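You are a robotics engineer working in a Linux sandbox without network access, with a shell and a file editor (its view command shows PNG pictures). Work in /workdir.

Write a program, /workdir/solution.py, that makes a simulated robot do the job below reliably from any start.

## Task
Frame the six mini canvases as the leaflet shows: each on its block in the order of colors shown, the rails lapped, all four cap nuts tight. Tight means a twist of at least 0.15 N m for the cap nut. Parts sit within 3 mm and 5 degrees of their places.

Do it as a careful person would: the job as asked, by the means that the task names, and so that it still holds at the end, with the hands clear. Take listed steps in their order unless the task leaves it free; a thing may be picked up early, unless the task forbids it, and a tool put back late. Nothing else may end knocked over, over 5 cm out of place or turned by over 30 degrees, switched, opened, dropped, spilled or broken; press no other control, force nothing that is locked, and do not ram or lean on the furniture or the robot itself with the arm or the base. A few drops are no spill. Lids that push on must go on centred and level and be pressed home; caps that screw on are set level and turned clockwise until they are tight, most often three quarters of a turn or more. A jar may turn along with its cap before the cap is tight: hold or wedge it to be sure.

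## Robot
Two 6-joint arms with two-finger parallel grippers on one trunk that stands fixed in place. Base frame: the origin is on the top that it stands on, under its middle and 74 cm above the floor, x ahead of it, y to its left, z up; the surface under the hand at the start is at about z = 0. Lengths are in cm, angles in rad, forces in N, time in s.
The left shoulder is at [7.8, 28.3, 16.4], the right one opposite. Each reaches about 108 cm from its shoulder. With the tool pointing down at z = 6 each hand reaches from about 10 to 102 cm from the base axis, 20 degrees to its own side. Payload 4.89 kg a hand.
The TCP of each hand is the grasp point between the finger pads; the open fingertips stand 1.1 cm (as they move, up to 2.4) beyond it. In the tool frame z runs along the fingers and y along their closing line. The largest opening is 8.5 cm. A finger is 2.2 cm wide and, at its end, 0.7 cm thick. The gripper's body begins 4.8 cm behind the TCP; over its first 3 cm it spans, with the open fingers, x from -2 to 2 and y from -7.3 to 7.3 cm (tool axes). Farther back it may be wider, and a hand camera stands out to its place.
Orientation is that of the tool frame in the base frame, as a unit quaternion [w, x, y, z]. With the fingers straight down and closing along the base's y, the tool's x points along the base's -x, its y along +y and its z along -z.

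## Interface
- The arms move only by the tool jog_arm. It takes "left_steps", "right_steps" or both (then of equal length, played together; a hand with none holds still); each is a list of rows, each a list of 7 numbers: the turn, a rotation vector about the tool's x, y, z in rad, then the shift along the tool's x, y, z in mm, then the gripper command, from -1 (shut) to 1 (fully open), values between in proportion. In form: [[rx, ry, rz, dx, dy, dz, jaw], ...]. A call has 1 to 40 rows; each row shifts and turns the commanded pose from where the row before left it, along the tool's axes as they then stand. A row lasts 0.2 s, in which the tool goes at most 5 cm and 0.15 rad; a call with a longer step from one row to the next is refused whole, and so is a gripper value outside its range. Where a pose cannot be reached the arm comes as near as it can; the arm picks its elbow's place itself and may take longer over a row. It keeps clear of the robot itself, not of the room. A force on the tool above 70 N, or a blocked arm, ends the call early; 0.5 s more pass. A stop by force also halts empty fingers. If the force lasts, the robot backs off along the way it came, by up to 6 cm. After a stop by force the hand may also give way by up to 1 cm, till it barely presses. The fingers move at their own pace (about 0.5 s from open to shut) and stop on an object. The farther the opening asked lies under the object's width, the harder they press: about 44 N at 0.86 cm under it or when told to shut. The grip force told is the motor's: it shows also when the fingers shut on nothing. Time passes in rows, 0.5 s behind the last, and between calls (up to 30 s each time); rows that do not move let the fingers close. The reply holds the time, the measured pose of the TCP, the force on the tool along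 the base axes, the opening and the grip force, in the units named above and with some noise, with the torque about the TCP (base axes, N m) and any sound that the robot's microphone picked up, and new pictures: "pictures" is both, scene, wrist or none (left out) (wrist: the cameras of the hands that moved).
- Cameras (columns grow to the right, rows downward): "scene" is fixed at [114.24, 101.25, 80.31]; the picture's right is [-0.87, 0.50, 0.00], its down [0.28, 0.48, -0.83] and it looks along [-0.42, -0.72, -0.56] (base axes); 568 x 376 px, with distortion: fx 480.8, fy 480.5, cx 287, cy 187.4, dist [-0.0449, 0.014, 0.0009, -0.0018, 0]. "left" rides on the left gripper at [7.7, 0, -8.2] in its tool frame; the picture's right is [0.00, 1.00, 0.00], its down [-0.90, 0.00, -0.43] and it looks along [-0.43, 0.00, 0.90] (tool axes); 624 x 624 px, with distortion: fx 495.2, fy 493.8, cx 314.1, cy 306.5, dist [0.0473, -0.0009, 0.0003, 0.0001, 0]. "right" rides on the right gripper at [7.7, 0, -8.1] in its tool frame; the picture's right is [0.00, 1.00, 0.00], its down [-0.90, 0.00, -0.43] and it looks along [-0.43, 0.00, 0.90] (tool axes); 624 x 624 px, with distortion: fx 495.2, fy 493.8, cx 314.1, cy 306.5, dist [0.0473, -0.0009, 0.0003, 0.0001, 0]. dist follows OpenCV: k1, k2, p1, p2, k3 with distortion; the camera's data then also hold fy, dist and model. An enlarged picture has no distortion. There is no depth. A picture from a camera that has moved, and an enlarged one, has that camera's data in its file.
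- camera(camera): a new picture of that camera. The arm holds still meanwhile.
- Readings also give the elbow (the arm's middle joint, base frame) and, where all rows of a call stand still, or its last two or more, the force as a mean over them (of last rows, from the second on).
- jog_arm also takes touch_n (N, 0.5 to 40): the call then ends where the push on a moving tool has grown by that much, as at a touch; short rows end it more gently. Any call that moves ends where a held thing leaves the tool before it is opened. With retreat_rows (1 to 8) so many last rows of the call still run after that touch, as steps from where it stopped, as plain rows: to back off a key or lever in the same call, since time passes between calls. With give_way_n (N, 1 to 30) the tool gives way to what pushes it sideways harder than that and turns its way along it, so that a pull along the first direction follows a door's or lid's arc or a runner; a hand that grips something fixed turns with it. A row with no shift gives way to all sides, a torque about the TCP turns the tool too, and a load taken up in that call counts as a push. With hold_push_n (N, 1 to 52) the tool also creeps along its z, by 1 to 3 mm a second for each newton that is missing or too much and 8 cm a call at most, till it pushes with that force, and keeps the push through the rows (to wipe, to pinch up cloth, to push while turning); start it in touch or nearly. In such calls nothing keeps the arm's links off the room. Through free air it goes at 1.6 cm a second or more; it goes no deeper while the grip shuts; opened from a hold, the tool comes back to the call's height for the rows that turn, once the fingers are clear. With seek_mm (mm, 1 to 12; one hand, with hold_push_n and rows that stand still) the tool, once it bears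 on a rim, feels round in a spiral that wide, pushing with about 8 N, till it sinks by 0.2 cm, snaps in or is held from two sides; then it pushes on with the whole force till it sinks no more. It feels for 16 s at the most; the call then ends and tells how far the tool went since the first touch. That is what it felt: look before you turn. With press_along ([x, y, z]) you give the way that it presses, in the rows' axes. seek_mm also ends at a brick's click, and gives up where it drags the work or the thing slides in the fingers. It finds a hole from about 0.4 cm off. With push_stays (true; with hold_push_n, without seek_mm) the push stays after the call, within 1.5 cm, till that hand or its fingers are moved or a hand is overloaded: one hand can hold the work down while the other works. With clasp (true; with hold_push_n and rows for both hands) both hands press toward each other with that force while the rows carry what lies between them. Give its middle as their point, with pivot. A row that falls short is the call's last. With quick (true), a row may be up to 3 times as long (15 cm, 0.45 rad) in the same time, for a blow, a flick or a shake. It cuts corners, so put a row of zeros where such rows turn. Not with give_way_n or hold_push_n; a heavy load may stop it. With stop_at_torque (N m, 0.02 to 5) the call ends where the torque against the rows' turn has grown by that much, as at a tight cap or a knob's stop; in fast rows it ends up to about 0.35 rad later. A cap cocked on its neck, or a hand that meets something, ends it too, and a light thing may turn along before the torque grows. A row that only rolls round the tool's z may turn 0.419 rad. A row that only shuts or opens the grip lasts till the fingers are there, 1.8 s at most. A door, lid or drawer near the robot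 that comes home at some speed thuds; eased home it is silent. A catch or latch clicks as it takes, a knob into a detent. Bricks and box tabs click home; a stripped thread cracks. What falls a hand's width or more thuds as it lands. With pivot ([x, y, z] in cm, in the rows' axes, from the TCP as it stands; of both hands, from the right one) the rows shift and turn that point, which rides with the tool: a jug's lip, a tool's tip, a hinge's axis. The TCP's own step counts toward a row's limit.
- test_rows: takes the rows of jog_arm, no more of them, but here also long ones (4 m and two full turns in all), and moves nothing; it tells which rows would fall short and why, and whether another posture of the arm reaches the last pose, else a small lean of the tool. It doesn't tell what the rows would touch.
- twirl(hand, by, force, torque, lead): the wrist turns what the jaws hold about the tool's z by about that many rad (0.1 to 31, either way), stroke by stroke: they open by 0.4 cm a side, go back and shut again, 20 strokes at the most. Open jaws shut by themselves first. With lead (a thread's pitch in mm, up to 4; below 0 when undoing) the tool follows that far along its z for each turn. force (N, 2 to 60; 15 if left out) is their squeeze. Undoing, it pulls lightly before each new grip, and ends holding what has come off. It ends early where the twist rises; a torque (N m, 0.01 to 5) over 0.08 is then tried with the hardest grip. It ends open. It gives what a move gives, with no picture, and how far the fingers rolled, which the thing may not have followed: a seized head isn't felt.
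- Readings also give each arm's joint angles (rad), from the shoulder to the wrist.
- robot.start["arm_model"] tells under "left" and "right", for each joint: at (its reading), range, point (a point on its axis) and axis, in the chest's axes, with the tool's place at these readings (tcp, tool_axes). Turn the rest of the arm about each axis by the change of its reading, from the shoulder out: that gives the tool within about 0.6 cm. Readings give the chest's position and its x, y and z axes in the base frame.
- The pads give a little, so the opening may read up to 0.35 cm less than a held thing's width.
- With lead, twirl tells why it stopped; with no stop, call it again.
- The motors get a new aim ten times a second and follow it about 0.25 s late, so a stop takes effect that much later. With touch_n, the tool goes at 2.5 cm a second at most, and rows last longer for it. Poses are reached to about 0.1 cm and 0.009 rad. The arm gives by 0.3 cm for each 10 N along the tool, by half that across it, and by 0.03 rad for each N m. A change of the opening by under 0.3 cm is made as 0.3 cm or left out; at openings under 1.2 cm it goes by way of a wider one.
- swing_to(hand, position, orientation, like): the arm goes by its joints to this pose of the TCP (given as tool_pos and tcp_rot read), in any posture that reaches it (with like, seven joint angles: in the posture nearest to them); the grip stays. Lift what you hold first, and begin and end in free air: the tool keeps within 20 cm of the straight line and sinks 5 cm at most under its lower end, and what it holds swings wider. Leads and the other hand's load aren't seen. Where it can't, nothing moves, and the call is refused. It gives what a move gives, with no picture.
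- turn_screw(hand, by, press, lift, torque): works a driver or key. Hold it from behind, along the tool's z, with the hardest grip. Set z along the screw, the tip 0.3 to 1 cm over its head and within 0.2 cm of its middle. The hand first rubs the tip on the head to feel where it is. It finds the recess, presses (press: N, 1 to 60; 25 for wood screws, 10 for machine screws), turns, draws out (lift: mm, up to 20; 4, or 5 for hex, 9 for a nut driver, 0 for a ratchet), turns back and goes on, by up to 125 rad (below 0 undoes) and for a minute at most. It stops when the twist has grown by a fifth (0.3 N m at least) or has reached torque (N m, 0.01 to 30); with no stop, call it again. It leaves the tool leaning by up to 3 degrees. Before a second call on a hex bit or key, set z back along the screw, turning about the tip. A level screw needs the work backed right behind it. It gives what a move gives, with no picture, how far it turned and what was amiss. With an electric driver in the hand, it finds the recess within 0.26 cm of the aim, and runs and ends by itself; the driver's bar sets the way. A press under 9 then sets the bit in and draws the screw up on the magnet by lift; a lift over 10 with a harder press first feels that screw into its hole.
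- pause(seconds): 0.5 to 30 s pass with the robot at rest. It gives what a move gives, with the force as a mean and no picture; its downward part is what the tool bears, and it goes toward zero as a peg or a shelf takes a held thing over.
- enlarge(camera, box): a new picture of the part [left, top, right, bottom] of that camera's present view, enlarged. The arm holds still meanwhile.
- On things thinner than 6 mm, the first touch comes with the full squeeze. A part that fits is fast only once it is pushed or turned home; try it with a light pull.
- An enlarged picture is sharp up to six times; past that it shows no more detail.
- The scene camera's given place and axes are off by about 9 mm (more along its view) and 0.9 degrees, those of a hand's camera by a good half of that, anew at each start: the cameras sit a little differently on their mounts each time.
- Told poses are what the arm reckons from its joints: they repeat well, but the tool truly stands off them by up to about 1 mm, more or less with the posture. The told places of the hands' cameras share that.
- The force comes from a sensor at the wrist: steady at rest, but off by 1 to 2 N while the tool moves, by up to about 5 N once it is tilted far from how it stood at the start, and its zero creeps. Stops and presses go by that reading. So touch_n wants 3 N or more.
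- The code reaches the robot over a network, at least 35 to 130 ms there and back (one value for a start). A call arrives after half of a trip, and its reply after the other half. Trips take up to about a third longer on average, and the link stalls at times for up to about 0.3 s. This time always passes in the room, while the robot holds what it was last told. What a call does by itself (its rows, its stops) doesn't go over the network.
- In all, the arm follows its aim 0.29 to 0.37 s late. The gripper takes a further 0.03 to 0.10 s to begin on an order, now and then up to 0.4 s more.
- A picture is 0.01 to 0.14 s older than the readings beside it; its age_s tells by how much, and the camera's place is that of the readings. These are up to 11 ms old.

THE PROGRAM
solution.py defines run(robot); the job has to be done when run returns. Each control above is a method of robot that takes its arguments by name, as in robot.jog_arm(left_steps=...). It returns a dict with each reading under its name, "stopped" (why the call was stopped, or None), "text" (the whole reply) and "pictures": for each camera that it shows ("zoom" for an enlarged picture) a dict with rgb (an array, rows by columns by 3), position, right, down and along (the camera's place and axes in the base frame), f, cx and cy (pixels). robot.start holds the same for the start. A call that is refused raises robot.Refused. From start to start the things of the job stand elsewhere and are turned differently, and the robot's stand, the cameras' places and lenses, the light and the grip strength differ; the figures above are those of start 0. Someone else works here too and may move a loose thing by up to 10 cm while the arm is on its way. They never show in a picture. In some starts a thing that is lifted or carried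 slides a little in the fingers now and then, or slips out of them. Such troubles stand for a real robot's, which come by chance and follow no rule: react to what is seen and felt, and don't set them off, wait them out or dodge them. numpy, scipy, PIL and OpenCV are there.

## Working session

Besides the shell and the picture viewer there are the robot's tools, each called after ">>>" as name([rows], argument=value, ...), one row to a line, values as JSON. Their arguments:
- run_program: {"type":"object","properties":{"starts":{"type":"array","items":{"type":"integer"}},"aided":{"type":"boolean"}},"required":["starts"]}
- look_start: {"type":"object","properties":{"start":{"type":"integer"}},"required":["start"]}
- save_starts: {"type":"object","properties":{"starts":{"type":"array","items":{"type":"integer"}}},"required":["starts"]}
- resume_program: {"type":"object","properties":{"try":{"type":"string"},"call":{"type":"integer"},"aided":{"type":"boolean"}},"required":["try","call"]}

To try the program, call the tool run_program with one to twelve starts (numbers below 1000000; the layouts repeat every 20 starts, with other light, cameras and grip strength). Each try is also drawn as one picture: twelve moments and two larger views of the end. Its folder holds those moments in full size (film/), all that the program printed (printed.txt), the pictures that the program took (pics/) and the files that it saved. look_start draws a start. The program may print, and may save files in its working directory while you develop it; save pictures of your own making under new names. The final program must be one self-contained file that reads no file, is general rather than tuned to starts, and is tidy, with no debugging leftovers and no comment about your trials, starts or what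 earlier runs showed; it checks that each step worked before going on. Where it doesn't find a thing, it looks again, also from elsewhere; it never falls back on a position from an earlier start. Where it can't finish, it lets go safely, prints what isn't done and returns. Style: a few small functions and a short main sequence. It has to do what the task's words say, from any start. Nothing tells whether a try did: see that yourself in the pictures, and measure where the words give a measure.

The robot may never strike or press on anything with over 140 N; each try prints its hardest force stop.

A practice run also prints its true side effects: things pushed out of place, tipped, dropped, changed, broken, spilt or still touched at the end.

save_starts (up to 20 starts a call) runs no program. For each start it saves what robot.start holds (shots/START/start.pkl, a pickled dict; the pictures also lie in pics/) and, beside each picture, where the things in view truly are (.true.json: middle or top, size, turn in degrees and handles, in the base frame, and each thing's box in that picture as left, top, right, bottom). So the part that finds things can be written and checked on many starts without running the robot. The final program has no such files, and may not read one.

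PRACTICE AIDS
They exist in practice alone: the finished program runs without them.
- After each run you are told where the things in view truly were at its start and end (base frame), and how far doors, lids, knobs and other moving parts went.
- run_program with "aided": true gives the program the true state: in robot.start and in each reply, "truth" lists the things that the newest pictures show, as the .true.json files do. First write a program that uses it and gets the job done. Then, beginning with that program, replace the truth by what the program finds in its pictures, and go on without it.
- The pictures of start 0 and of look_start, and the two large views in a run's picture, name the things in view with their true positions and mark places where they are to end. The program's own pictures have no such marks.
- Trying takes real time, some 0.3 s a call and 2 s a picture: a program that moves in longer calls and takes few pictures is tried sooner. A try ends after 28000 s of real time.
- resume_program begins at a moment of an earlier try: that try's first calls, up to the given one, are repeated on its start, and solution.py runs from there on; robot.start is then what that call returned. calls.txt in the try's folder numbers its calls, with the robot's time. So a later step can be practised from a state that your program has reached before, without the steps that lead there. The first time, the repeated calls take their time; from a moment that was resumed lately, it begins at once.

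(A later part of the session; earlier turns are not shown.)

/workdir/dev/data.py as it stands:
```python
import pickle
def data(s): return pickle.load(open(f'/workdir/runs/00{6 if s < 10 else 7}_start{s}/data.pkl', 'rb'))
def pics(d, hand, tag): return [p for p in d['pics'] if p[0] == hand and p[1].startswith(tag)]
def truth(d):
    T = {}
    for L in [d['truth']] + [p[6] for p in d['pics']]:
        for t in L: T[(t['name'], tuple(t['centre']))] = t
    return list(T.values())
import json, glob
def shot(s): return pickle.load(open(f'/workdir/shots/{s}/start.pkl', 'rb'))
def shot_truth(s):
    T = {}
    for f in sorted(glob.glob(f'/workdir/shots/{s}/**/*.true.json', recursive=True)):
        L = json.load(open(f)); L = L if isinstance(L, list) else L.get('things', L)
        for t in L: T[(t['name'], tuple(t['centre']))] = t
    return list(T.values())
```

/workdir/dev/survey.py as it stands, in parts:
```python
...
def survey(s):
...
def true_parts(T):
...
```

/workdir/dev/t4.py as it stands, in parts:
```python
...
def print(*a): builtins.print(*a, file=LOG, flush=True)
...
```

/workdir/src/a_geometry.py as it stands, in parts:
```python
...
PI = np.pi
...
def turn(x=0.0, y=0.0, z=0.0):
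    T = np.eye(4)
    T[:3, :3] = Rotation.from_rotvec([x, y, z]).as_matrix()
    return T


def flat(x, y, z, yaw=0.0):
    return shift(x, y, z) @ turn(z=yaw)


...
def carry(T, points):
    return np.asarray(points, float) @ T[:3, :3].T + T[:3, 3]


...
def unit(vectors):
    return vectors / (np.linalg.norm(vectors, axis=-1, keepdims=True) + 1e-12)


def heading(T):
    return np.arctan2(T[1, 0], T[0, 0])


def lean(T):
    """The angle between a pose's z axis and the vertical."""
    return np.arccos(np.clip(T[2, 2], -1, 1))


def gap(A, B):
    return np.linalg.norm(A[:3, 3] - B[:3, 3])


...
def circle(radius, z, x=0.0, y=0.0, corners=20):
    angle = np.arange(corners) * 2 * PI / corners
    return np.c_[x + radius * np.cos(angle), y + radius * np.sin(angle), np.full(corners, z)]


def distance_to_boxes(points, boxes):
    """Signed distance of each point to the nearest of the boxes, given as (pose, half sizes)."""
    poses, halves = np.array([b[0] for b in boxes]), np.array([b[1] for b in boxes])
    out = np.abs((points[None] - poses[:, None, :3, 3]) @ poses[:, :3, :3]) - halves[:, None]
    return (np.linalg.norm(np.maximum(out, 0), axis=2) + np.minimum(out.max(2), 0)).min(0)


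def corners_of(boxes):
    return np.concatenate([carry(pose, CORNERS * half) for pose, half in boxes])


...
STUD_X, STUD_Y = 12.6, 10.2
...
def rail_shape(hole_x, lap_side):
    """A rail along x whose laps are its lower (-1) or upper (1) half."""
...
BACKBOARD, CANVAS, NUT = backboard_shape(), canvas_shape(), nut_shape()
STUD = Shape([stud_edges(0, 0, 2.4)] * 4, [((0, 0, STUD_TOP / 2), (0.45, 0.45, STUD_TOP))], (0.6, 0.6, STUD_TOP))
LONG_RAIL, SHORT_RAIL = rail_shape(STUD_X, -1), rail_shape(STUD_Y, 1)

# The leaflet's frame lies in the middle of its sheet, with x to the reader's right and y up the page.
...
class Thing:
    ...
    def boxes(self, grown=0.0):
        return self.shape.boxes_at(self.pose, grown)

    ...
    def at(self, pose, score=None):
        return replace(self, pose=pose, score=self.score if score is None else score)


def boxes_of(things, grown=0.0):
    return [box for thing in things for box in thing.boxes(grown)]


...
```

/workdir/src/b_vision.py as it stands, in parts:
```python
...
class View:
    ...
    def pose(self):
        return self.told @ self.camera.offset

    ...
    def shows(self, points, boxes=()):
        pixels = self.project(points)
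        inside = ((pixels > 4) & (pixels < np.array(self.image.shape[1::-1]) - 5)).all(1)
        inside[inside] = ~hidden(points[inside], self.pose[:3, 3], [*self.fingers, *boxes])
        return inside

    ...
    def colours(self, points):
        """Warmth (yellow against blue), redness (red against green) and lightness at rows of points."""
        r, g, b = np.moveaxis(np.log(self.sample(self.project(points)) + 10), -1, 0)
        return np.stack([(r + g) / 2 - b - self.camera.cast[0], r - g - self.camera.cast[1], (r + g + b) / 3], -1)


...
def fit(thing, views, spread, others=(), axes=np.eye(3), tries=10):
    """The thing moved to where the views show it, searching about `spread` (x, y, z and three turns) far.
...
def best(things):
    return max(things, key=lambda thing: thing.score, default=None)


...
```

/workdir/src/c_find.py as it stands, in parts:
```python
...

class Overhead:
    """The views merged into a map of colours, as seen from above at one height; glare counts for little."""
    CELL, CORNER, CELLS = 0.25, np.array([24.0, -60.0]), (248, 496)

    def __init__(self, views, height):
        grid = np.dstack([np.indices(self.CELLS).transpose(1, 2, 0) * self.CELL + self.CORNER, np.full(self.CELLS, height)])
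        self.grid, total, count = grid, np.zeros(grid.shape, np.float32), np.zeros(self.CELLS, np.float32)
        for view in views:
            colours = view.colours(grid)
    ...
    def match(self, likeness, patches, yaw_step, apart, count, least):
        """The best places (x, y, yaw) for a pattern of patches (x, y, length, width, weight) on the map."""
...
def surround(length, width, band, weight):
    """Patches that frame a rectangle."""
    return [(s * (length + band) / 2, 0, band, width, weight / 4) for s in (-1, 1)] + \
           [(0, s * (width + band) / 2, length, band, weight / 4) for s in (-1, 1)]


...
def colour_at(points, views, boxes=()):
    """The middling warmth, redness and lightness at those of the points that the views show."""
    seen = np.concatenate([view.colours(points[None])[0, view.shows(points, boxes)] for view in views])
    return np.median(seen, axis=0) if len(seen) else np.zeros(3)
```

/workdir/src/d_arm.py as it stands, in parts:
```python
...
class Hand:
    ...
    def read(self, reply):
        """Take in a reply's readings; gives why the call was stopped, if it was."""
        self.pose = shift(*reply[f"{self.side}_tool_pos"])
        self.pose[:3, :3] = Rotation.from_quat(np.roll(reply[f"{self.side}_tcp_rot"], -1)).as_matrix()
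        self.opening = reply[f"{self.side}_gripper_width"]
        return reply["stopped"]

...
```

View /workdir/dev/v.png

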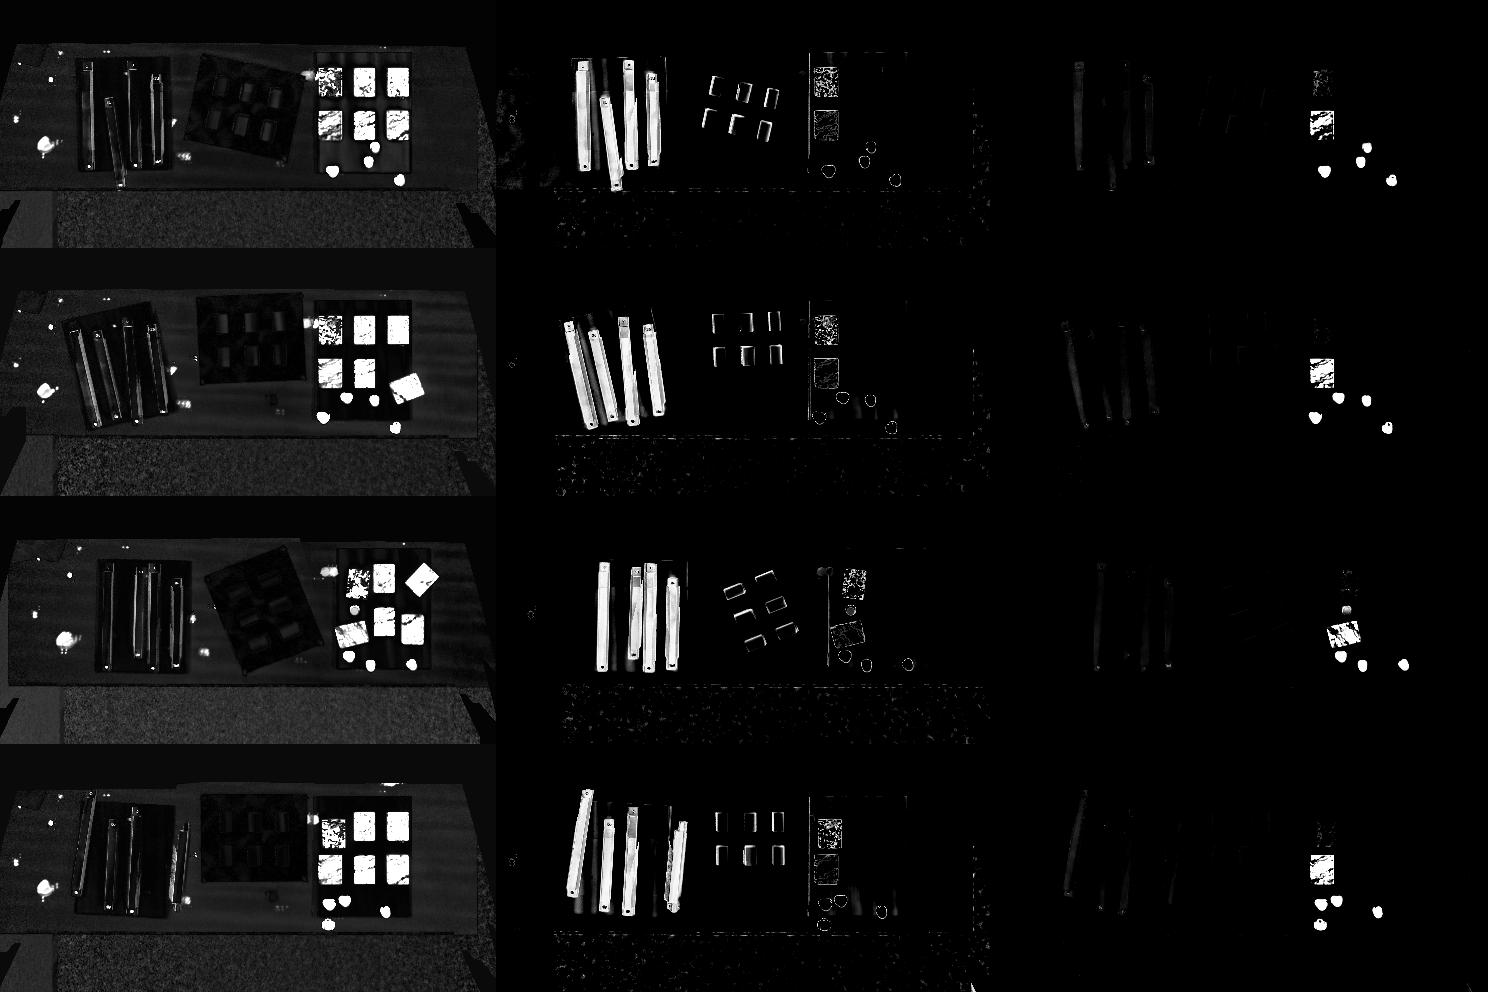

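```bash
cd /workdir && cat >> src/c_find.py <<'EOF'


def likely_places(top, shape):
    """Where the map's colours suggest a part of this shape; paint and brass lie off the woods' range of colours."""
    warmth, redness, _ = top.colours.transpose(2, 0, 1)
    wood = np.clip(0.92 * warmth + 0.38 * redness, 0, 0.62)
    paint = np.clip(np.hypot(warmth - 0.92 * wood, redness - 0.38 * wood) / 0.25, 0, 1)
    length, width, _ = shape.size
    if shape is CANVAS:
        likeness = np.maximum(paint, np.clip((warmth - 0.4) / 0.3, 0, 1))
        return top.match(likeness, [(0, 0, length, width, 1), *surround(length, width, 1, -0.6)], 0.13, (3, 2), 16, 0.3)
    if shape is NUT:
        likeness = np.clip((warmth - 0.4) / 0.3, 0, 1) * np.clip((0.42 * warmth - redness) / 0.1, 0, 1)
        return top.match(likeness, [(0, 0, 1.8, 1.8, 1), *surround(2.8, 2.8, 0.8, -0.7)], PI, (1.3, 1.3), 16, 0.2)
    likeness = np.clip((warmth - 0.38) / 0.14, 0, 1) * (1 - 0.7 * paint)
    patches = [(0, 0, length, width, 1), *surround(length, width + 0.3, 0.8, -0.5)]
    return top.match(likeness, patches, 0.03, (length / 2, 1.8), 10, 0.3)


def postures(shape):
    """The ways in which a part may lie, the usual one first."""
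    if shape is NUT:
        return [turn(), *(turn(z=k * PI / 3) @ turn(y=PI / 2) for k in range(6)), turn(y=PI)]
    return [turn(x=k * PI / 2) for k in range(1 if shape is CANVAS else 4)]


def thread_on_top(nut, views):
    """How much (0 to 1) the face taken for the nut's top shows the dark hole of its underside."""
    middle, ring = (carry(nut.pose, circle(radius, 0.7)) for radius in (0.12, 0.7))
    depths = [colour_at(ring, [view])[2] - colour_at(middle, [view])[2] for view in views
              if unit(view.pose[:3, 3] - middle[0]) @ nut.pose[:3, 2] > 0.3 and view.shows(ring).all()]
    return np.clip(np.mean(depths) / 0.5, 0, 1) if depths else 0.0


def squared_up(nut):
    """The nut with its y axis level, and standing quite upright if it nearly does."""
    axis = nut.pose[:3, 2]
    tilt = lean(nut.pose) * (lean(nut.pose) > 0.15)
    return nut.at(flat(*nut.pose[:3, 3], np.arctan2(axis[1], axis[0])) @ turn(y=tilt))


def identify(shape, place, views, others):
    """The part of this shape that lies about at this pose, in whichever posture fits best."""
    spread = {CANVAS: (0.5, 0.5, 0.6, 0.15, 0.15, 0.08), NUT: (0.4, 0.4, 0.5, 0.3, 0.3, 0.3)}.get(shape, (0.6, 0.4, 0.6, 0.1, 0.03, 0.02))
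    ends = carry(place, [(-shape.size[0] / 2, 0, 0), (shape.size[0] / 2, 0, 0)])
    views = sorted((view for view in views if view.shows(ends).any()), key=lambda view: gap(view.pose, place))[:4]
    found = []
    for posture in postures(shape):
        part = fit(Thing(NAMES[shape], shape, place @ posture), views, spread, others, place[:3, :3], tries=4)
        if shape is NUT:
            part = squared_up(part.at(part.pose, part.score - 0.4 * thread_on_top(part, views)))
        found.append(part)
        if part.score > 0.88:
            break
    part = best(found)
    part.colour = colour_at(carry(part.pose, FACE * shape.size), views, boxes_of(others))
    return part


def overlaps(part, things):
    return distance_to_boxes(corners_of(part.boxes(-0.45)), boxes_of(things)).min() < -0.05 or \
        any(gap(part.pose, thing.pose) < 1 for thing in things)


def find_parts(views, wanted, known):
    """The loose parts that the views show beside the known things, up to the wanted number of each shape."""
    found = []
    for height in (2.2, 4.2):
        top = Overhead(views, height)
        for shape in wanted:
            for x, y, yaw, _ in likely_places(top, shape):
                if sum(part.shape is shape for part in found) >= wanted[shape]:
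                    break
                others, place = [*known, *found], flat(x, y, height - 0.6, yaw)
                if any(other.shape is shape and gap(other.pose, place) < 1.5 for other in others):
                    continue
                part = identify(shape, place, views, others)
                LOGF(height, part, _, overlaps(part, others))
                if part.score > FOUND and not overlaps(part, others):
                    found.append(part)
    return found
EOF
python3 - <<'EOF'
p='/workdir/src/c_find.py'; s=open(p).read()
s=s.replace('''class Overhead:''','''FOUND = 0.7
FACE = np.array([(x, y, 0.5) for x in np.linspace(-0.4, 0.4, 9) for y in np.linspace(-0.4, 0.4, 7)])


class Overhead:''')
open(p,'w').write(s)
p='/workdir/src/a_geometry.py'; s=open(p).read()
s=s.replace('''LONG_RAIL, SHORT_RAIL = rail_shape(STUD_X, -1), rail_shape(STUD_Y, 1)
''','''LONG_RAIL, SHORT_RAIL = RAILS = rail_shape(STUD_X, -1), rail_shape(STUD_Y, 1)
NAMES = {CANVAS: "canvas", LONG_RAIL: "long rail", SHORT_RAIL: "short rail", NUT: "cap nut"}
''')
open(p,'w').write(s)
EOF
cd dev && cat > t_find.py <<'EOF'
from survey import *
import common
def ps(T): return f'[{T[0,3]:.2f} {T[1,3]:.2f} {T[2,3]:.2f} | {np.degrees(heading(T)):.0f} z {T[0,2]:.2f} {T[1,2]:.2f} {T[2,2]:.2f}]'
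L = []
common.LOGF = lambda h, p, m, ov: L.append((h, p, m, ov))
for s in map(int, sys.argv[1:]):
    o = survey(s); t0 = time.time(); L.clear()
    parts = find_parts(o.zone, {CANVAS: 6, LONG_RAIL: 2, SHORT_RAIL: 2, NUT: 4}, [o.board]); T = true_parts(o.truth)
    print(s, len(parts), f'{time.time()-t0:.0f}s', ' '.join(f'{p.name[0]}{p.score:.2f}' for p in parts))
    for h, p, m, ov in L:
        t = min((t for t in T if t.shape is p.shape), key=lambda t: gap(t.pose, p.pose))
        if p not in parts or gap(t.pose, p.pose) > 0.2 or t.score or lean(p.pose) > .06: print('   ', 'ACC' if p in parts else 'rej', h, p.name, f'{p.score:.2f} m {m:.2f}', ov, ps(p.pose), f'gap {gap(t.pose, p.pose):.2f} tilt {t.score} {np.degrees(lean(p.pose)):.0f}')
EOF
export OMP_NUM_THREADS=1; (python3 t_find.py 20 21 22 23 24 25 26 27 28 29 > /tmp/a.txt 2>&1 & python3 t_find.py 30 31 32 33 34 35 36 37 38 39 > /tmp/b.txt 2>&1; wait); cat /tmp/a.txt /tmp/b.txt
```

```text
20 14 20s c0.84 c0.82 c0.85 c0.78 c0.83 c0.83 l0.86 l0.82 s0.80 s0.84 c0.93 c0.91 c0.94 c0.85
    ACC 2.2 canvas 0.83 m 0.64 False [49.49 22.53 1.62 | -179 z 0.01 -0.14 0.99] gap 0.12 tilt 0 8
    rej 2.2 short rail 0.87 m 0.74 True [61.55 -36.43 1.72 | 4 z 0.01 0.00 -1.00] gap 5.99 tilt 0 179
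    rej 2.2 short rail 0.79 m 0.71 True [60.78 -24.82 1.86 | 4 z 0.00 0.01 -1.00] gap 5.89 tilt 0 179
    ACC 2.2 cap nut 0.85 m 0.94 False [74.90 38.75 1.10 | 1 z 1.00 0.01 0.07] gap 0.11 tilt 90 86
21 14 19s c0.82 c0.84 c0.81 c0.73 c0.85 c0.84 l0.84 l0.80 s0.74 s0.83 c0.92 c0.92 c0.92 c0.85
    rej 2.2 long rail 0.61 m 0.74 False [48.92 -31.74 1.87 | 170 z -0.02 -0.05 -1.00] gap 5.88 tilt 0 177
    ACC 2.2 cap nut 0.85 m 0.88 False [69.99 24.03 0.88 | -6 z 0.99 -0.10 0.03] gap 0.15 tilt 90 88
22 14 18s c0.82 c0.79 c0.79 c0.74 c0.81 c0.78 l0.79 l0.84 s0.78 s0.81 c0.92 c0.91 c0.92 c0.84
    ACC 2.2 canvas 0.74 m 0.82 False [55.57 39.53 0.87 | 180 z -0.36 -0.06 0.93] gap 0.64 tilt 0 21
    rej 2.2 short rail 0.69 m 0.74 True [58.63 -27.35 1.86 | 1 z -0.01 0.00 1.00] gap 5.82 tilt 0 1
    ACC 2.2 cap nut 0.84 m 0.90 False [66.04 17.14 0.98 | -95 z -0.09 -0.99 0.04] gap 0.08 tilt 90 88
23 14 15s c0.83 c0.82 c0.87 c0.77 c0.83 c0.83 l0.89 l0.85 s0.85 s0.78 c0.93 c0.94 c0.93 c0.88
    rej 2.2 long rail 0.57 m 0.74 False [52.22 -32.25 1.93 | 177 z 0.00 -0.02 -1.00] gap 5.89 tilt 0 179
    ACC 2.2 short rail 0.85 m 0.78 False [54.70 -15.15 1.07 | 175 z 0.10 1.00 0.00] gap 0.11 tilt 90 90
    ACC 2.2 cap nut 0.88 m 0.91 False [70.05 21.99 0.95 | -2 z 1.00 -0.03 0.02] gap 0.07 tilt 90 89
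24 14 17s c0.84 c0.81 c0.85 c0.81 c0.81 c0.81 l0.84 l0.82 s0.80 s0.81 c0.92 c0.92 c0.89 c0.90
    rej 2.2 long rail 0.47 m 0.72 False [49.04 -33.51 2.12 | -0 z 0.00 0.02 -1.00] gap 3.76 tilt 0 179
    rej 2.2 short rail 0.80 m 0.74 True [51.35 -37.63 1.05 | -1 z 0.02 1.00 0.02] gap 6.42 tilt 0 89
    ACC 2.2 short rail 0.81 m 0.63 False [51.25 -19.85 1.77 | 179 z -0.01 0.01 1.00] gap 0.21 tilt 0 1
    ACC 2.2 cap nut 0.89 m 0.95 False [70.02 34.81 0.94 | 10 z 0.99 0.17 0.04] gap 0.22 tilt 90 88
25 14 21s c0.82 c0.81 c0.81 c0.76 c0.78 c0.80 l0.84 l0.84 s0.74 s0.80 c0.94 c0.93 c0.83 c0.87
    ACC 2.2 canvas 0.82 m 0.90 False [49.39 39.36 1.60 | -180 z 0.03 -0.01 1.00] gap 0.20 tilt 0 2
    ACC 2.2 canvas 0.76 m 0.81 False [60.83 39.45 0.32 | -180 z -0.22 -0.06 0.97] gap 1.22 tilt 0 13
    rej 2.2 short rail 0.90 m 0.72 True [51.83 -38.95 1.98 | 176 z 0.01 -0.06 -1.00] gap 6.88 tilt 0 176
    ACC 2.2 cap nut 0.83 m 0.88 False [74.74 27.11 0.97 | -8 z 0.99 -0.13 0.03] gap 0.11 tilt 90 88
    ACC 2.2 cap nut 0.87 m 0.86 False [74.47 18.08 1.00 | 146 z 0.83 -0.56 -0.00] gap 0.13 tilt 90 90
26 14 16s c0.81 c0.85 c0.81 c0.80 c0.80 c0.79 l0.76 l0.79 s0.79 s0.84 c0.93 c0.92 c0.92 c0.90
    ACC 2.2 canvas 0.85 m 0.87 False [44.94 45.53 1.19 | 136 z -0.03 -0.06 1.00] gap 0.34 tilt 0 4
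    ACC 2.2 canvas 0.80 m 0.77 False [57.66 43.46 0.79 | 179 z -0.16 -0.09 0.98] gap 0.74 tilt 0 11
    rej 2.2 short rail 0.85 m 0.76 True [56.87 -33.43 0.98 | -1 z -0.01 -0.30 -0.95] gap 9.05 tilt 0 163
    rej 2.2 short rail 0.67 m 0.72 True [56.18 -22.14 1.13 | 179 z -0.01 0.06 -1.00] gap 4.55 tilt 0 176
27 14 18s c0.75 c0.78 c0.89 c0.75 c0.77 c0.83 l0.84 l0.84 s0.81 s0.81 c0.92 c0.91 c0.92 c0.91
    ACC 2.2 canvas 0.75 m 0.74 False [62.46 44.89 2.55 | 169 z -0.53 -0.13 0.84] gap 1.22 tilt 0 33
    rej 2.2 short rail 0.69 m 0.73 True [55.62 -34.99 1.72 | 5 z -0.09 0.99 -0.06] gap 9.31 tilt 0 93
    rej 2.2 short rail 0.82 m 0.70 True [57.21 -20.81 1.75 | 10 z -0.02 0.02 1.00] gap 5.59 tilt 0 2
28 13 34s c0.87 c0.89 c0.81 c0.76 c0.83 c0.84 l0.87 l0.73 s0.80 c0.93 c0.93 c0.94 c0.88
    ACC 2.2 long rail 0.73 m 0.72 False [62.36 -19.36 1.98 | 2 z 0.01 0.02 -1.00] gap 8.11 tilt 0 178
    rej 2.2 short rail 0.95 m 0.72 True [59.96 -19.49 1.84 | 2 z -0.00 0.01 1.00] gap 0.14 tilt 0 1
    rej 2.2 short rail 0.88 m 0.70 True [58.25 -24.39 1.22 | 1 z 0.01 0.13 0.99] gap 5.12 tilt 0 7
    rej 2.2 short rail 0.66 m 0.65 False [54.60 -39.10 1.72 | 1 z 0.00 -0.02 -1.00] gap 5.93 tilt 0 179
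    rej 2.2 short rail 0.46 m 0.52 True [59.29 -21.64 0.72 | 166 z -0.24 -0.97 0.08] gap 2.43 tilt 0 86
    rej 2.2 short rail 0.65 m 0.47 True [46.61 -24.52 1.80 | -179 z -0.01 -0.03 -1.00] gap 10.94 tilt 0 178
    rej 2.2 short rail 0.42 m 0.45 True [65.12 -20.96 1.55 | 24 z -0.41 0.89 -0.20] gap 5.41 tilt 0 102
    rej 2.2 short rail 0.43 m 0.45 True [52.89 -22.41 1.00 | 19 z -0.30 0.86 -0.40] gap 7.60 tilt 0 114
    rej 2.2 short rail 0.39 m 0.44 True [54.32 -37.38 0.66 | 30 z 0.46 -0.83 0.31] gap 4.37 tilt 0 72
    rej 2.2 short rail 0.54 m 0.44 False [43.52 -38.67 2.69 | -180 z -0.01 1.00 -0.07] gap 10.88 tilt 0 94
    ACC 2.2 cap nut 0.88 m 0.91 False [67.20 18.13 1.11 | -92 z -0.02 -0.53 0.85] gap 0.14 tilt 31 32
    rej 4.2 short rail 0.95 m 0.74 True [53.08 -33.31 1.69 | 0 z 0.02 0.01 1.00] gap 0.24 tilt 0 1
    rej 4.2 short rail 0.95 m 0.74 True [59.96 -19.49 1.91 | 2 z -0.01 0.01 1.00] gap 0.13 tilt 0 1
    rej 4.2 short rail 0.89 m 0.70 True [58.31 -24.34 1.17 | 1 z 0.02 0.06 1.00] gap 5.05 tilt 0 3
    rej 4.2 short rail 0.66 m 0.65 False [54.60 -39.11 1.71 | 1 z 0.01 -0.02 -1.00] gap 5.93 tilt 0 179
    rej 4.2 short rail 0.41 m 0.55 False [60.79 -21.98 3.77 | 19 z 0.33 -0.94 -0.02] gap 3.16 tilt 0 91
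    rej 4.2 short rail 0.40 m 0.54 True [58.88 -21.19 2.47 | 164 z -0.28 -0.96 -0.04] gap 1.97 tilt 0 92
    rej 4.2 short rail 0.46 m 0.52 True [52.99 -22.52 0.43 | 17 z -0.30 0.89 -0.35] gap 7.65 tilt 0 110
    rej 4.2 short rail 0.43 m 0.45 False [52.99 -36.15 3.94 | 23 z 0.18 -0.42 0.89] gap 3.42 tilt 0 27
    rej 4.2 short rail 0.37 m 0.43 True [48.07 -23.08 1.96 | 27 z 0.46 -0.83 0.32] gap 11.44 tilt 0 71
    rej 4.2 short rail 0.44 m 0.41 True [50.26 -36.33 3.61 | 26 z 0.44 -0.84 0.33] gap 4.37 tilt 0 71
29 14 32s c0.78 c0.74 c0.76 c0.74 c0.74 c0.83 l0.80 l0.87 s0.81 c0.90 c0.90 c0.89 c0.82 s0.83
    ACC 2.2 canvas 0.74 m 0.79 False [60.70 39.60 0.66 | -0 z -0.18 0.04 0.98] gap 0.86 tilt 0 10
    rej 2.2 canvas 0.56 m 0.66 False [65.57 22.50 1.15 | 163 z 0.12 -0.01 0.99] gap 1.31 tilt 0 7
    rej 2.2 short rail 0.80 m 0.72 True [55.53 -27.86 1.00 | 171 z -0.01 0.04 1.00] gap 6.69 tilt 0 2
    rej 2.2 short rail 0.69 m 0.68 False [59.80 -22.58 1.84 | 171 z -0.01 -0.01 -1.00] gap 0.17 tilt 0 179
    rej 2.2 short rail 0.86 m 0.64 True [55.50 -39.66 1.54 | 171 z -0.16 -0.99 0.01] gap 6.07 tilt 0 90
    rej 2.2 short rail 0.50 m 0.47 True [66.83 -30.05 1.89 | 169 z -0.03 -0.21 -0.98] gap 9.80 tilt 0 168
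    rej 2.2 short rail 0.44 m 0.46 True [58.34 -37.49 1.44 | 15 z 0.25 -0.94 -0.21] gap 3.45 tilt 0 102
    rej 2.2 short rail 0.47 m 0.43 True [59.96 -26.30 1.62 | 11 z -0.05 0.16 0.99] gap 3.62 tilt 0 10
    rej 2.2 short rail 0.47 m 0.42 False [68.21 -34.23 2.42 | 78 z 0.96 -0.19 0.19] gap 10.32 tilt 0 79
    rej 2.2 short rail 0.43 m 0.42 True [54.84 -36.81 1.28 | 14 z 0.25 -0.97 0.05] gap 4.13 tilt 0 87
    rej 2.2 short rail 0.37 m 0.41 False [63.78 -33.00 0.02 | 100 z 0.98 0.18 0.04] gap 6.27 tilt 0 88
    ACC 2.2 cap nut 0.82 m 0.92 False [74.83 38.45 1.03 | -4 z 1.00 -0.07 0.07] gap 0.17 tilt 90 86
    rej 4.2 short rail 0.78 m 0.72 True [58.05 -34.12 1.48 | 171 z -0.01 0.15 0.99] gap 0.45 tilt 0 9
30 14 15s c0.83 c0.79 c0.82 c0.73 c0.82 c0.86 l0.84 l0.88 s0.77 s0.86 c0.92 c0.93 c0.92 c0.84
    ACC 2.2 canvas 0.73 m 0.81 False [55.63 39.60 0.75 | 0 z -0.16 0.05 0.99] gap 0.77 tilt 0 10
    ACC 2.2 canvas 0.86 m 0.70 False [66.03 22.75 1.45 | 172 z -0.06 -0.00 1.00] gap 0.17 tilt 0 4
    ACC 2.2 cap nut 0.84 m 0.93 False [56.77 17.57 0.93 | -85 z 0.08 -1.00 0.04] gap 0.19 tilt 90 88
31 14 21s c0.80 c0.84 c0.79 c0.75 c0.80 c0.77 l0.82 l0.83 s0.83 s0.81 c0.91 c0.89 c0.88 c0.87
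    ACC 2.2 canvas 0.84 m 0.89 False [44.33 39.56 1.63 | -180 z 0.03 0.03 1.00] gap 0.22 tilt 0 2
    ACC 2.2 canvas 0.79 m 0.88 False [44.34 31.08 1.74 | 1 z 0.03 0.01 1.00] gap 0.30 tilt 0 2
    ACC 2.2 canvas 0.75 m 0.81 False [57.76 39.25 1.37 | 165 z -0.00 -0.03 1.00] gap 0.24 tilt 0 2
    ACC 2.2 short rail 0.83 m 0.79 False [54.25 -33.71 2.01 | 4 z 0.01 -0.05 1.00] gap 0.26 tilt 0 3
    rej 2.2 short rail 0.87 m 0.72 True [55.40 -39.70 1.33 | 4 z -0.08 0.99 -0.08] gap 5.92 tilt 0 95
    ACC 2.2 cap nut 0.91 m 0.99 False [62.14 32.62 1.64 | -6 z 0.00 0.00 1.00] gap 0.21 tilt 0 0
    ACC 2.2 cap nut 0.87 m 0.85 False [69.77 19.81 0.96 | 1 z 1.00 0.01 0.03] gap 0.12 tilt 90 89
32 12 31s c0.79 c0.76 c0.78 c0.71 l0.84 l0.86 s0.81 s0.86 c0.87 c0.80 c0.80 c0.88
    rej 2.2 canvas 0.67 m 0.73 False [55.13 39.51 1.52 | -180 z -0.34 0.04 0.94] gap 0.37 tilt 0 20
    rej 2.2 canvas 0.53 m 0.56 False [54.19 22.14 0.80 | 90 z 0.24 -0.03 0.97] gap 1.53 tilt 0 14
    ACC 2.2 canvas 0.71 m 0.54 False [44.46 22.51 1.36 | 0 z -0.07 0.01 1.00] gap 0.15 tilt 0 4
    rej 2.2 canvas 0.50 m 0.46 False [56.71 22.01 0.54 | 95 z -0.11 -0.33 0.94] gap 1.62 tilt 0 21
    rej 2.2 canvas 0.35 m 0.45 False [57.96 32.83 0.63 | 68 z 0.48 0.07 0.88] gap 3.19 tilt 0 29
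    rej 2.2 canvas 0.70 m 0.44 True [44.45 39.23 1.46 | -180 z 0.00 -0.04 1.00] gap 0.28 tilt 0 3
    rej 2.2 canvas 0.78 m 0.43 True [44.43 40.41 1.51 | -0 z -0.00 -0.12 0.99] gap 0.92 tilt 0 7
    rej 2.2 canvas 0.89 m 0.42 True [44.47 31.03 1.49 | -180 z 0.02 -0.01 1.00] gap 0.05 tilt 0 1
    rej 2.2 canvas 0.63 m 0.42 True [40.17 30.74 0.70 | 180 z 0.00 -0.18 0.98] gap 4.41 tilt 0 10
    rej 2.2 canvas 0.86 m 0.42 True [55.42 31.05 1.49 | -180 z -0.01 0.09 1.00] gap 0.10 tilt 0 5
    rej 2.2 canvas 0.65 m 0.41 False [55.17 39.55 0.59 | -179 z 0.23 -0.04 0.97] gap 0.97 tilt 0 14
    rej 2.2 canvas 0.57 m 0.41 True [40.20 39.23 1.50 | 180 z 0.04 0.06 1.00] gap 4.31 tilt 0 4
    rej 2.2 canvas 0.64 m 0.40 False [55.46 39.55 0.94 | -180 z -0.42 -0.04 0.91] gap 0.56 tilt 0 25
    rej 2.2 short rail 0.76 m 0.71 True [55.71 -26.52 0.59 | 1 z -0.02 0.99 -0.16] gap 6.15 tilt 0 99
    ACC 2.2 cap nut 0.80 m 0.96 False [70.01 40.15 0.95 | 1 z 1.00 0.01 0.01] gap 0.07 tilt 90 89
    rej 4.2 canvas 0.80 m 0.74 True [44.43 39.54 0.76 | -0 z 0.06 0.00 1.00] gap 0.74 tilt 0 4
    rej 4.2 canvas 0.89 m 0.73 True [55.46 31.02 1.50 | 180 z -0.02 0.01 1.00] gap 0.05 tilt 0 1
    rej 4.2 canvas 0.90 m 0.72 True [44.43 31.02 1.38 | 179 z 0.00 0.01 1.00] gap 0.14 tilt 0 0
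    rej 4.2 canvas 0.66 m 0.69 False [55.19 39.38 2.53 | 3 z 0.09 0.15 0.98] gap 1.09 tilt 0 10
    rej 4.2 canvas 0.65 m 0.57 False [55.18 22.52 1.64 | 180 z -0.13 0.03 0.99] gap 0.35 tilt 0 8
    rej 4.2 canvas 0.56 m 0.56 False [55.06 21.36 3.05 | 179 z -0.06 0.24 0.97] gap 1.97 tilt 0 14
    rej 4.2 canvas 0.59 m 0.56 False [43.86 38.47 3.25 | 180 z -0.10 -0.10 0.99] gap 2.13 tilt 0 8
    rej 4.2 canvas 0.64 m 0.54 False [55.10 39.29 2.75 | 0 z 0.19 -0.01 0.98] gap 1.33 tilt 0 11
    rej 4.2 canvas 0.57 m 0.53 False [42.97 22.15 2.14 | 89 z -0.08 0.01 1.00] gap 1.70 tilt 0 5
    rej 4.2 canvas 0.43 m 0.44 False [56.85 33.32 3.19 | 59 z 0.35 0.12 0.93] gap 3.17 tilt 0 22
    rej 4.2 canvas 0.49 m 0.42 False [43.90 31.79 3.29 | 180 z -0.08 -0.09 0.99] gap 2.05 tilt 0 7
    rej 4.2 canvas 0.42 m 0.42 False [68.45 22.57 2.42 | 100 z -0.48 -0.32 0.82] gap 12.98 tilt 0 35
    rej 4.2 canvas 0.32 m 0.41 False [63.95 33.98 1.13 | 163 z 0.07 -0.41 0.91] gap 8.97 tilt 0 25
    rej 4.2 canvas 0.53 m 0.40 True [44.39 22.10 1.07 | 170 z -0.10 0.03 0.99] gap 0.59 tilt 0 6
    rej 4.2 canvas 0.25 m 0.40 False [63.15 22.06 1.18 | 146 z -0.17 -0.26 0.95] gap 7.67 tilt 0 18
    rej 4.2 canvas 0.49 m 0.38 False [42.95 31.34 2.21 | 92 z -0.08 -0.44 0.89] gap 1.74 tilt 0 27
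33 14 16s c0.79 c0.79 c0.82 c0.77 c0.79 c0.86 l0.86 l0.83 s0.84 s0.83 c0.93 c0.93 c0.91 c0.92
    ACC 2.2 canvas 0.82 m 0.87 False [50.64 46.27 1.05 | 105 z -0.03 -0.03 1.00] gap 0.51 tilt 0 3
    rej 2.2 short rail 0.97 m 0.74 True [49.45 -34.96 1.87 | 1 z -0.01 0.02 -1.00] gap 12.83 tilt 0 179
    rej 2.2 short rail 0.81 m 0.71 True [60.40 -20.61 1.86 | -180 z 0.01 0.00 -1.00] gap 5.96 tilt 0 179
    ACC 2.2 cap nut 0.93 m 0.98 False [69.63 38.54 1.70 | 72 z 0.00 0.00 1.00] gap 0.20 tilt 0 0
    ACC 2.2 cap nut 0.91 m 0.96 False [68.90 46.61 1.73 | 102 z 0.00 0.00 1.00] gap 0.25 tilt 0 0
34 14 13s c0.83 c0.82 c0.86 c0.79 c0.81 c0.78 l0.87 l0.82 s0.77 s0.78 c0.92 c0.91 c0.90 c0.93
    ACC 2.2 canvas 0.83 m 0.89 False [44.67 39.62 0.60 | -0 z -0.10 -0.04 0.99] gap 0.93 tilt 0 6
    ACC 2.2 canvas 0.79 m 0.81 False [55.41 39.59 0.97 | 0 z -0.37 0.02 0.93] gap 0.55 tilt 0 22
    ACC 2.2 canvas 0.81 m 0.73 False [55.33 25.45 1.61 | 179 z -0.10 -0.04 0.99] gap 0.33 tilt 0 6
    rej 2.2 long rail 0.65 m 0.72 False [59.31 -31.90 1.88 | 176 z 0.01 -0.00 -1.00] gap 6.81 tilt 0 179
    rej 2.2 short rail 0.82 m 0.71 True [53.10 -37.56 1.13 | 176 z -0.02 0.20 0.98] gap 6.97 tilt 0 12
    rej 2.2 short rail 0.81 m 0.70 True [58.47 -26.20 1.24 | 176 z 0.02 0.05 1.00] gap 5.78 tilt 0 3
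    ACC 2.2 cap nut 0.91 m 0.96 False [66.78 19.78 1.38 | 86 z 0.00 0.00 1.00] gap 0.34 tilt 0 0
35 14 17s c0.81 c0.82 c0.86 c0.79 c0.85 c0.81 l0.84 l0.88 s0.79 s0.89 c0.93 c0.93 c0.90 c0.87
    ACC 2.2 long rail 0.84 m 0.87 False [48.86 -27.54 1.95 | 170 z 0.01 0.00 1.00] gap 0.25 tilt 0 0
    ACC 2.2 long rail 0.88 m 0.73 False [55.49 -39.82 1.95 | 177 z 0.00 0.02 1.00] gap 0.23 tilt 0 1
    rej 2.2 short rail 0.80 m 0.76 True [51.26 -27.93 0.85 | 170 z 0.02 0.07 1.00] gap 8.49 tilt 0 4
    ACC 2.2 short rail 0.79 m 0.70 False [56.77 -34.08 1.91 | 177 z 0.00 0.00 1.00] gap 0.23 tilt 0 0
    ACC 2.2 cap nut 0.87 m 0.90 False [67.11 17.26 0.93 | -92 z -0.03 -1.00 0.03] gap 0.09 tilt 90 88
36 14 21s c0.81 c0.81 c0.83 c0.81 c0.87 c0.78 l0.84 l0.87 s0.78 s0.84 c0.92 c0.92 c0.85 c0.88
    ACC 2.2 canvas 0.87 m 0.71 False [54.55 18.45 1.36 | -180 z -0.01 -0.28 0.96] gap 0.09 tilt 18 16
    rej 2.2 short rail 0.86 m 0.74 True [54.49 -28.33 1.00 | 171 z 0.03 0.13 0.99] gap 5.91 tilt 0 8
    ACC 2.2 cap nut 0.85 m 0.95 False [70.10 30.84 0.98 | 7 z 0.99 0.12 0.05] gap 0.11 tilt 90 87
    ACC 2.2 cap nut 0.88 m 0.86 False [60.43 17.09 0.99 | -95 z -0.09 -1.00 0.01] gap 0.04 tilt 90 89
37 14 23s c0.83 c0.84 c0.87 c0.79 c0.87 c0.85 l0.81 l0.86 s0.86 s0.85 c0.91 c0.83 c0.94 c0.86
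    ACC 2.2 canvas 0.87 m 0.68 False [56.84 20.25 1.35 | 42 z -0.01 -0.00 1.00] gap 0.21 tilt 0 0
    rej 2.2 canvas 0.61 m 0.67 False [45.15 18.70 1.42 | 9 z -0.01 -0.11 0.99] gap 1.34 tilt 0 6
    rej 2.2 short rail 0.91 m 0.73 True [53.30 -27.42 1.63 | 173 z -0.02 -0.15 -0.99] gap 6.69 tilt 0 171
    ACC 2.2 cap nut 0.83 m 0.95 False [69.94 32.93 0.95 | -3 z 1.00 -0.06 0.02] gap 0.20 tilt 90 89
    ACC 2.2 cap nut 0.86 m 0.88 False [66.85 18.18 0.93 | -93 z -0.03 -0.58 0.82] gap 0.37 tilt 33 35
38 14 17s c0.80 c0.85 c0.78 c0.79 c0.77 c0.79 l0.79 l0.81 s0.81 s0.78 c0.92 c0.90 c0.91 c0.91
    ACC 2.2 canvas 0.85 m 0.89 False [45.37 46.44 1.53 | 32 z 0.04 -0.08 1.00] gap 0.06 tilt 0 5
    ACC 2.2 canvas 0.79 m 0.79 False [55.56 44.65 0.95 | -1 z -0.17 -0.09 0.98] gap 0.58 tilt 0 11
    rej 2.2 short rail 0.79 m 0.77 True [54.61 -33.17 0.90 | 170 z 0.03 0.26 0.96] gap 6.13 tilt 0 15
    rej 2.2 short rail 0.68 m 0.73 True [55.03 -21.77 1.19 | 176 z 0.06 0.99 -0.15] gap 6.10 tilt 0 98
    ACC 2.2 short rail 0.81 m 0.71 False [53.80 -15.85 1.83 | 176 z 0.00 0.01 1.00] gap 0.22 tilt 0 1
39 14 16s c0.87 c0.83 c0.81 c0.79 c0.81 c0.82 l0.88 l0.87 s0.87 s0.84 c0.93 c0.93 c0.88 c0.93
    rej 2.2 short rail 0.81 m 0.75 True [57.29 -27.05 1.07 | 5 z 0.01 0.12 0.99] gap 6.50 tilt 0 7
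    ACC 2.2 cap nut 0.88 m 0.94 False [69.89 39.06 0.90 | -4 z 1.00 -0.07 0.04] gap 0.19 tilt 90 88
```

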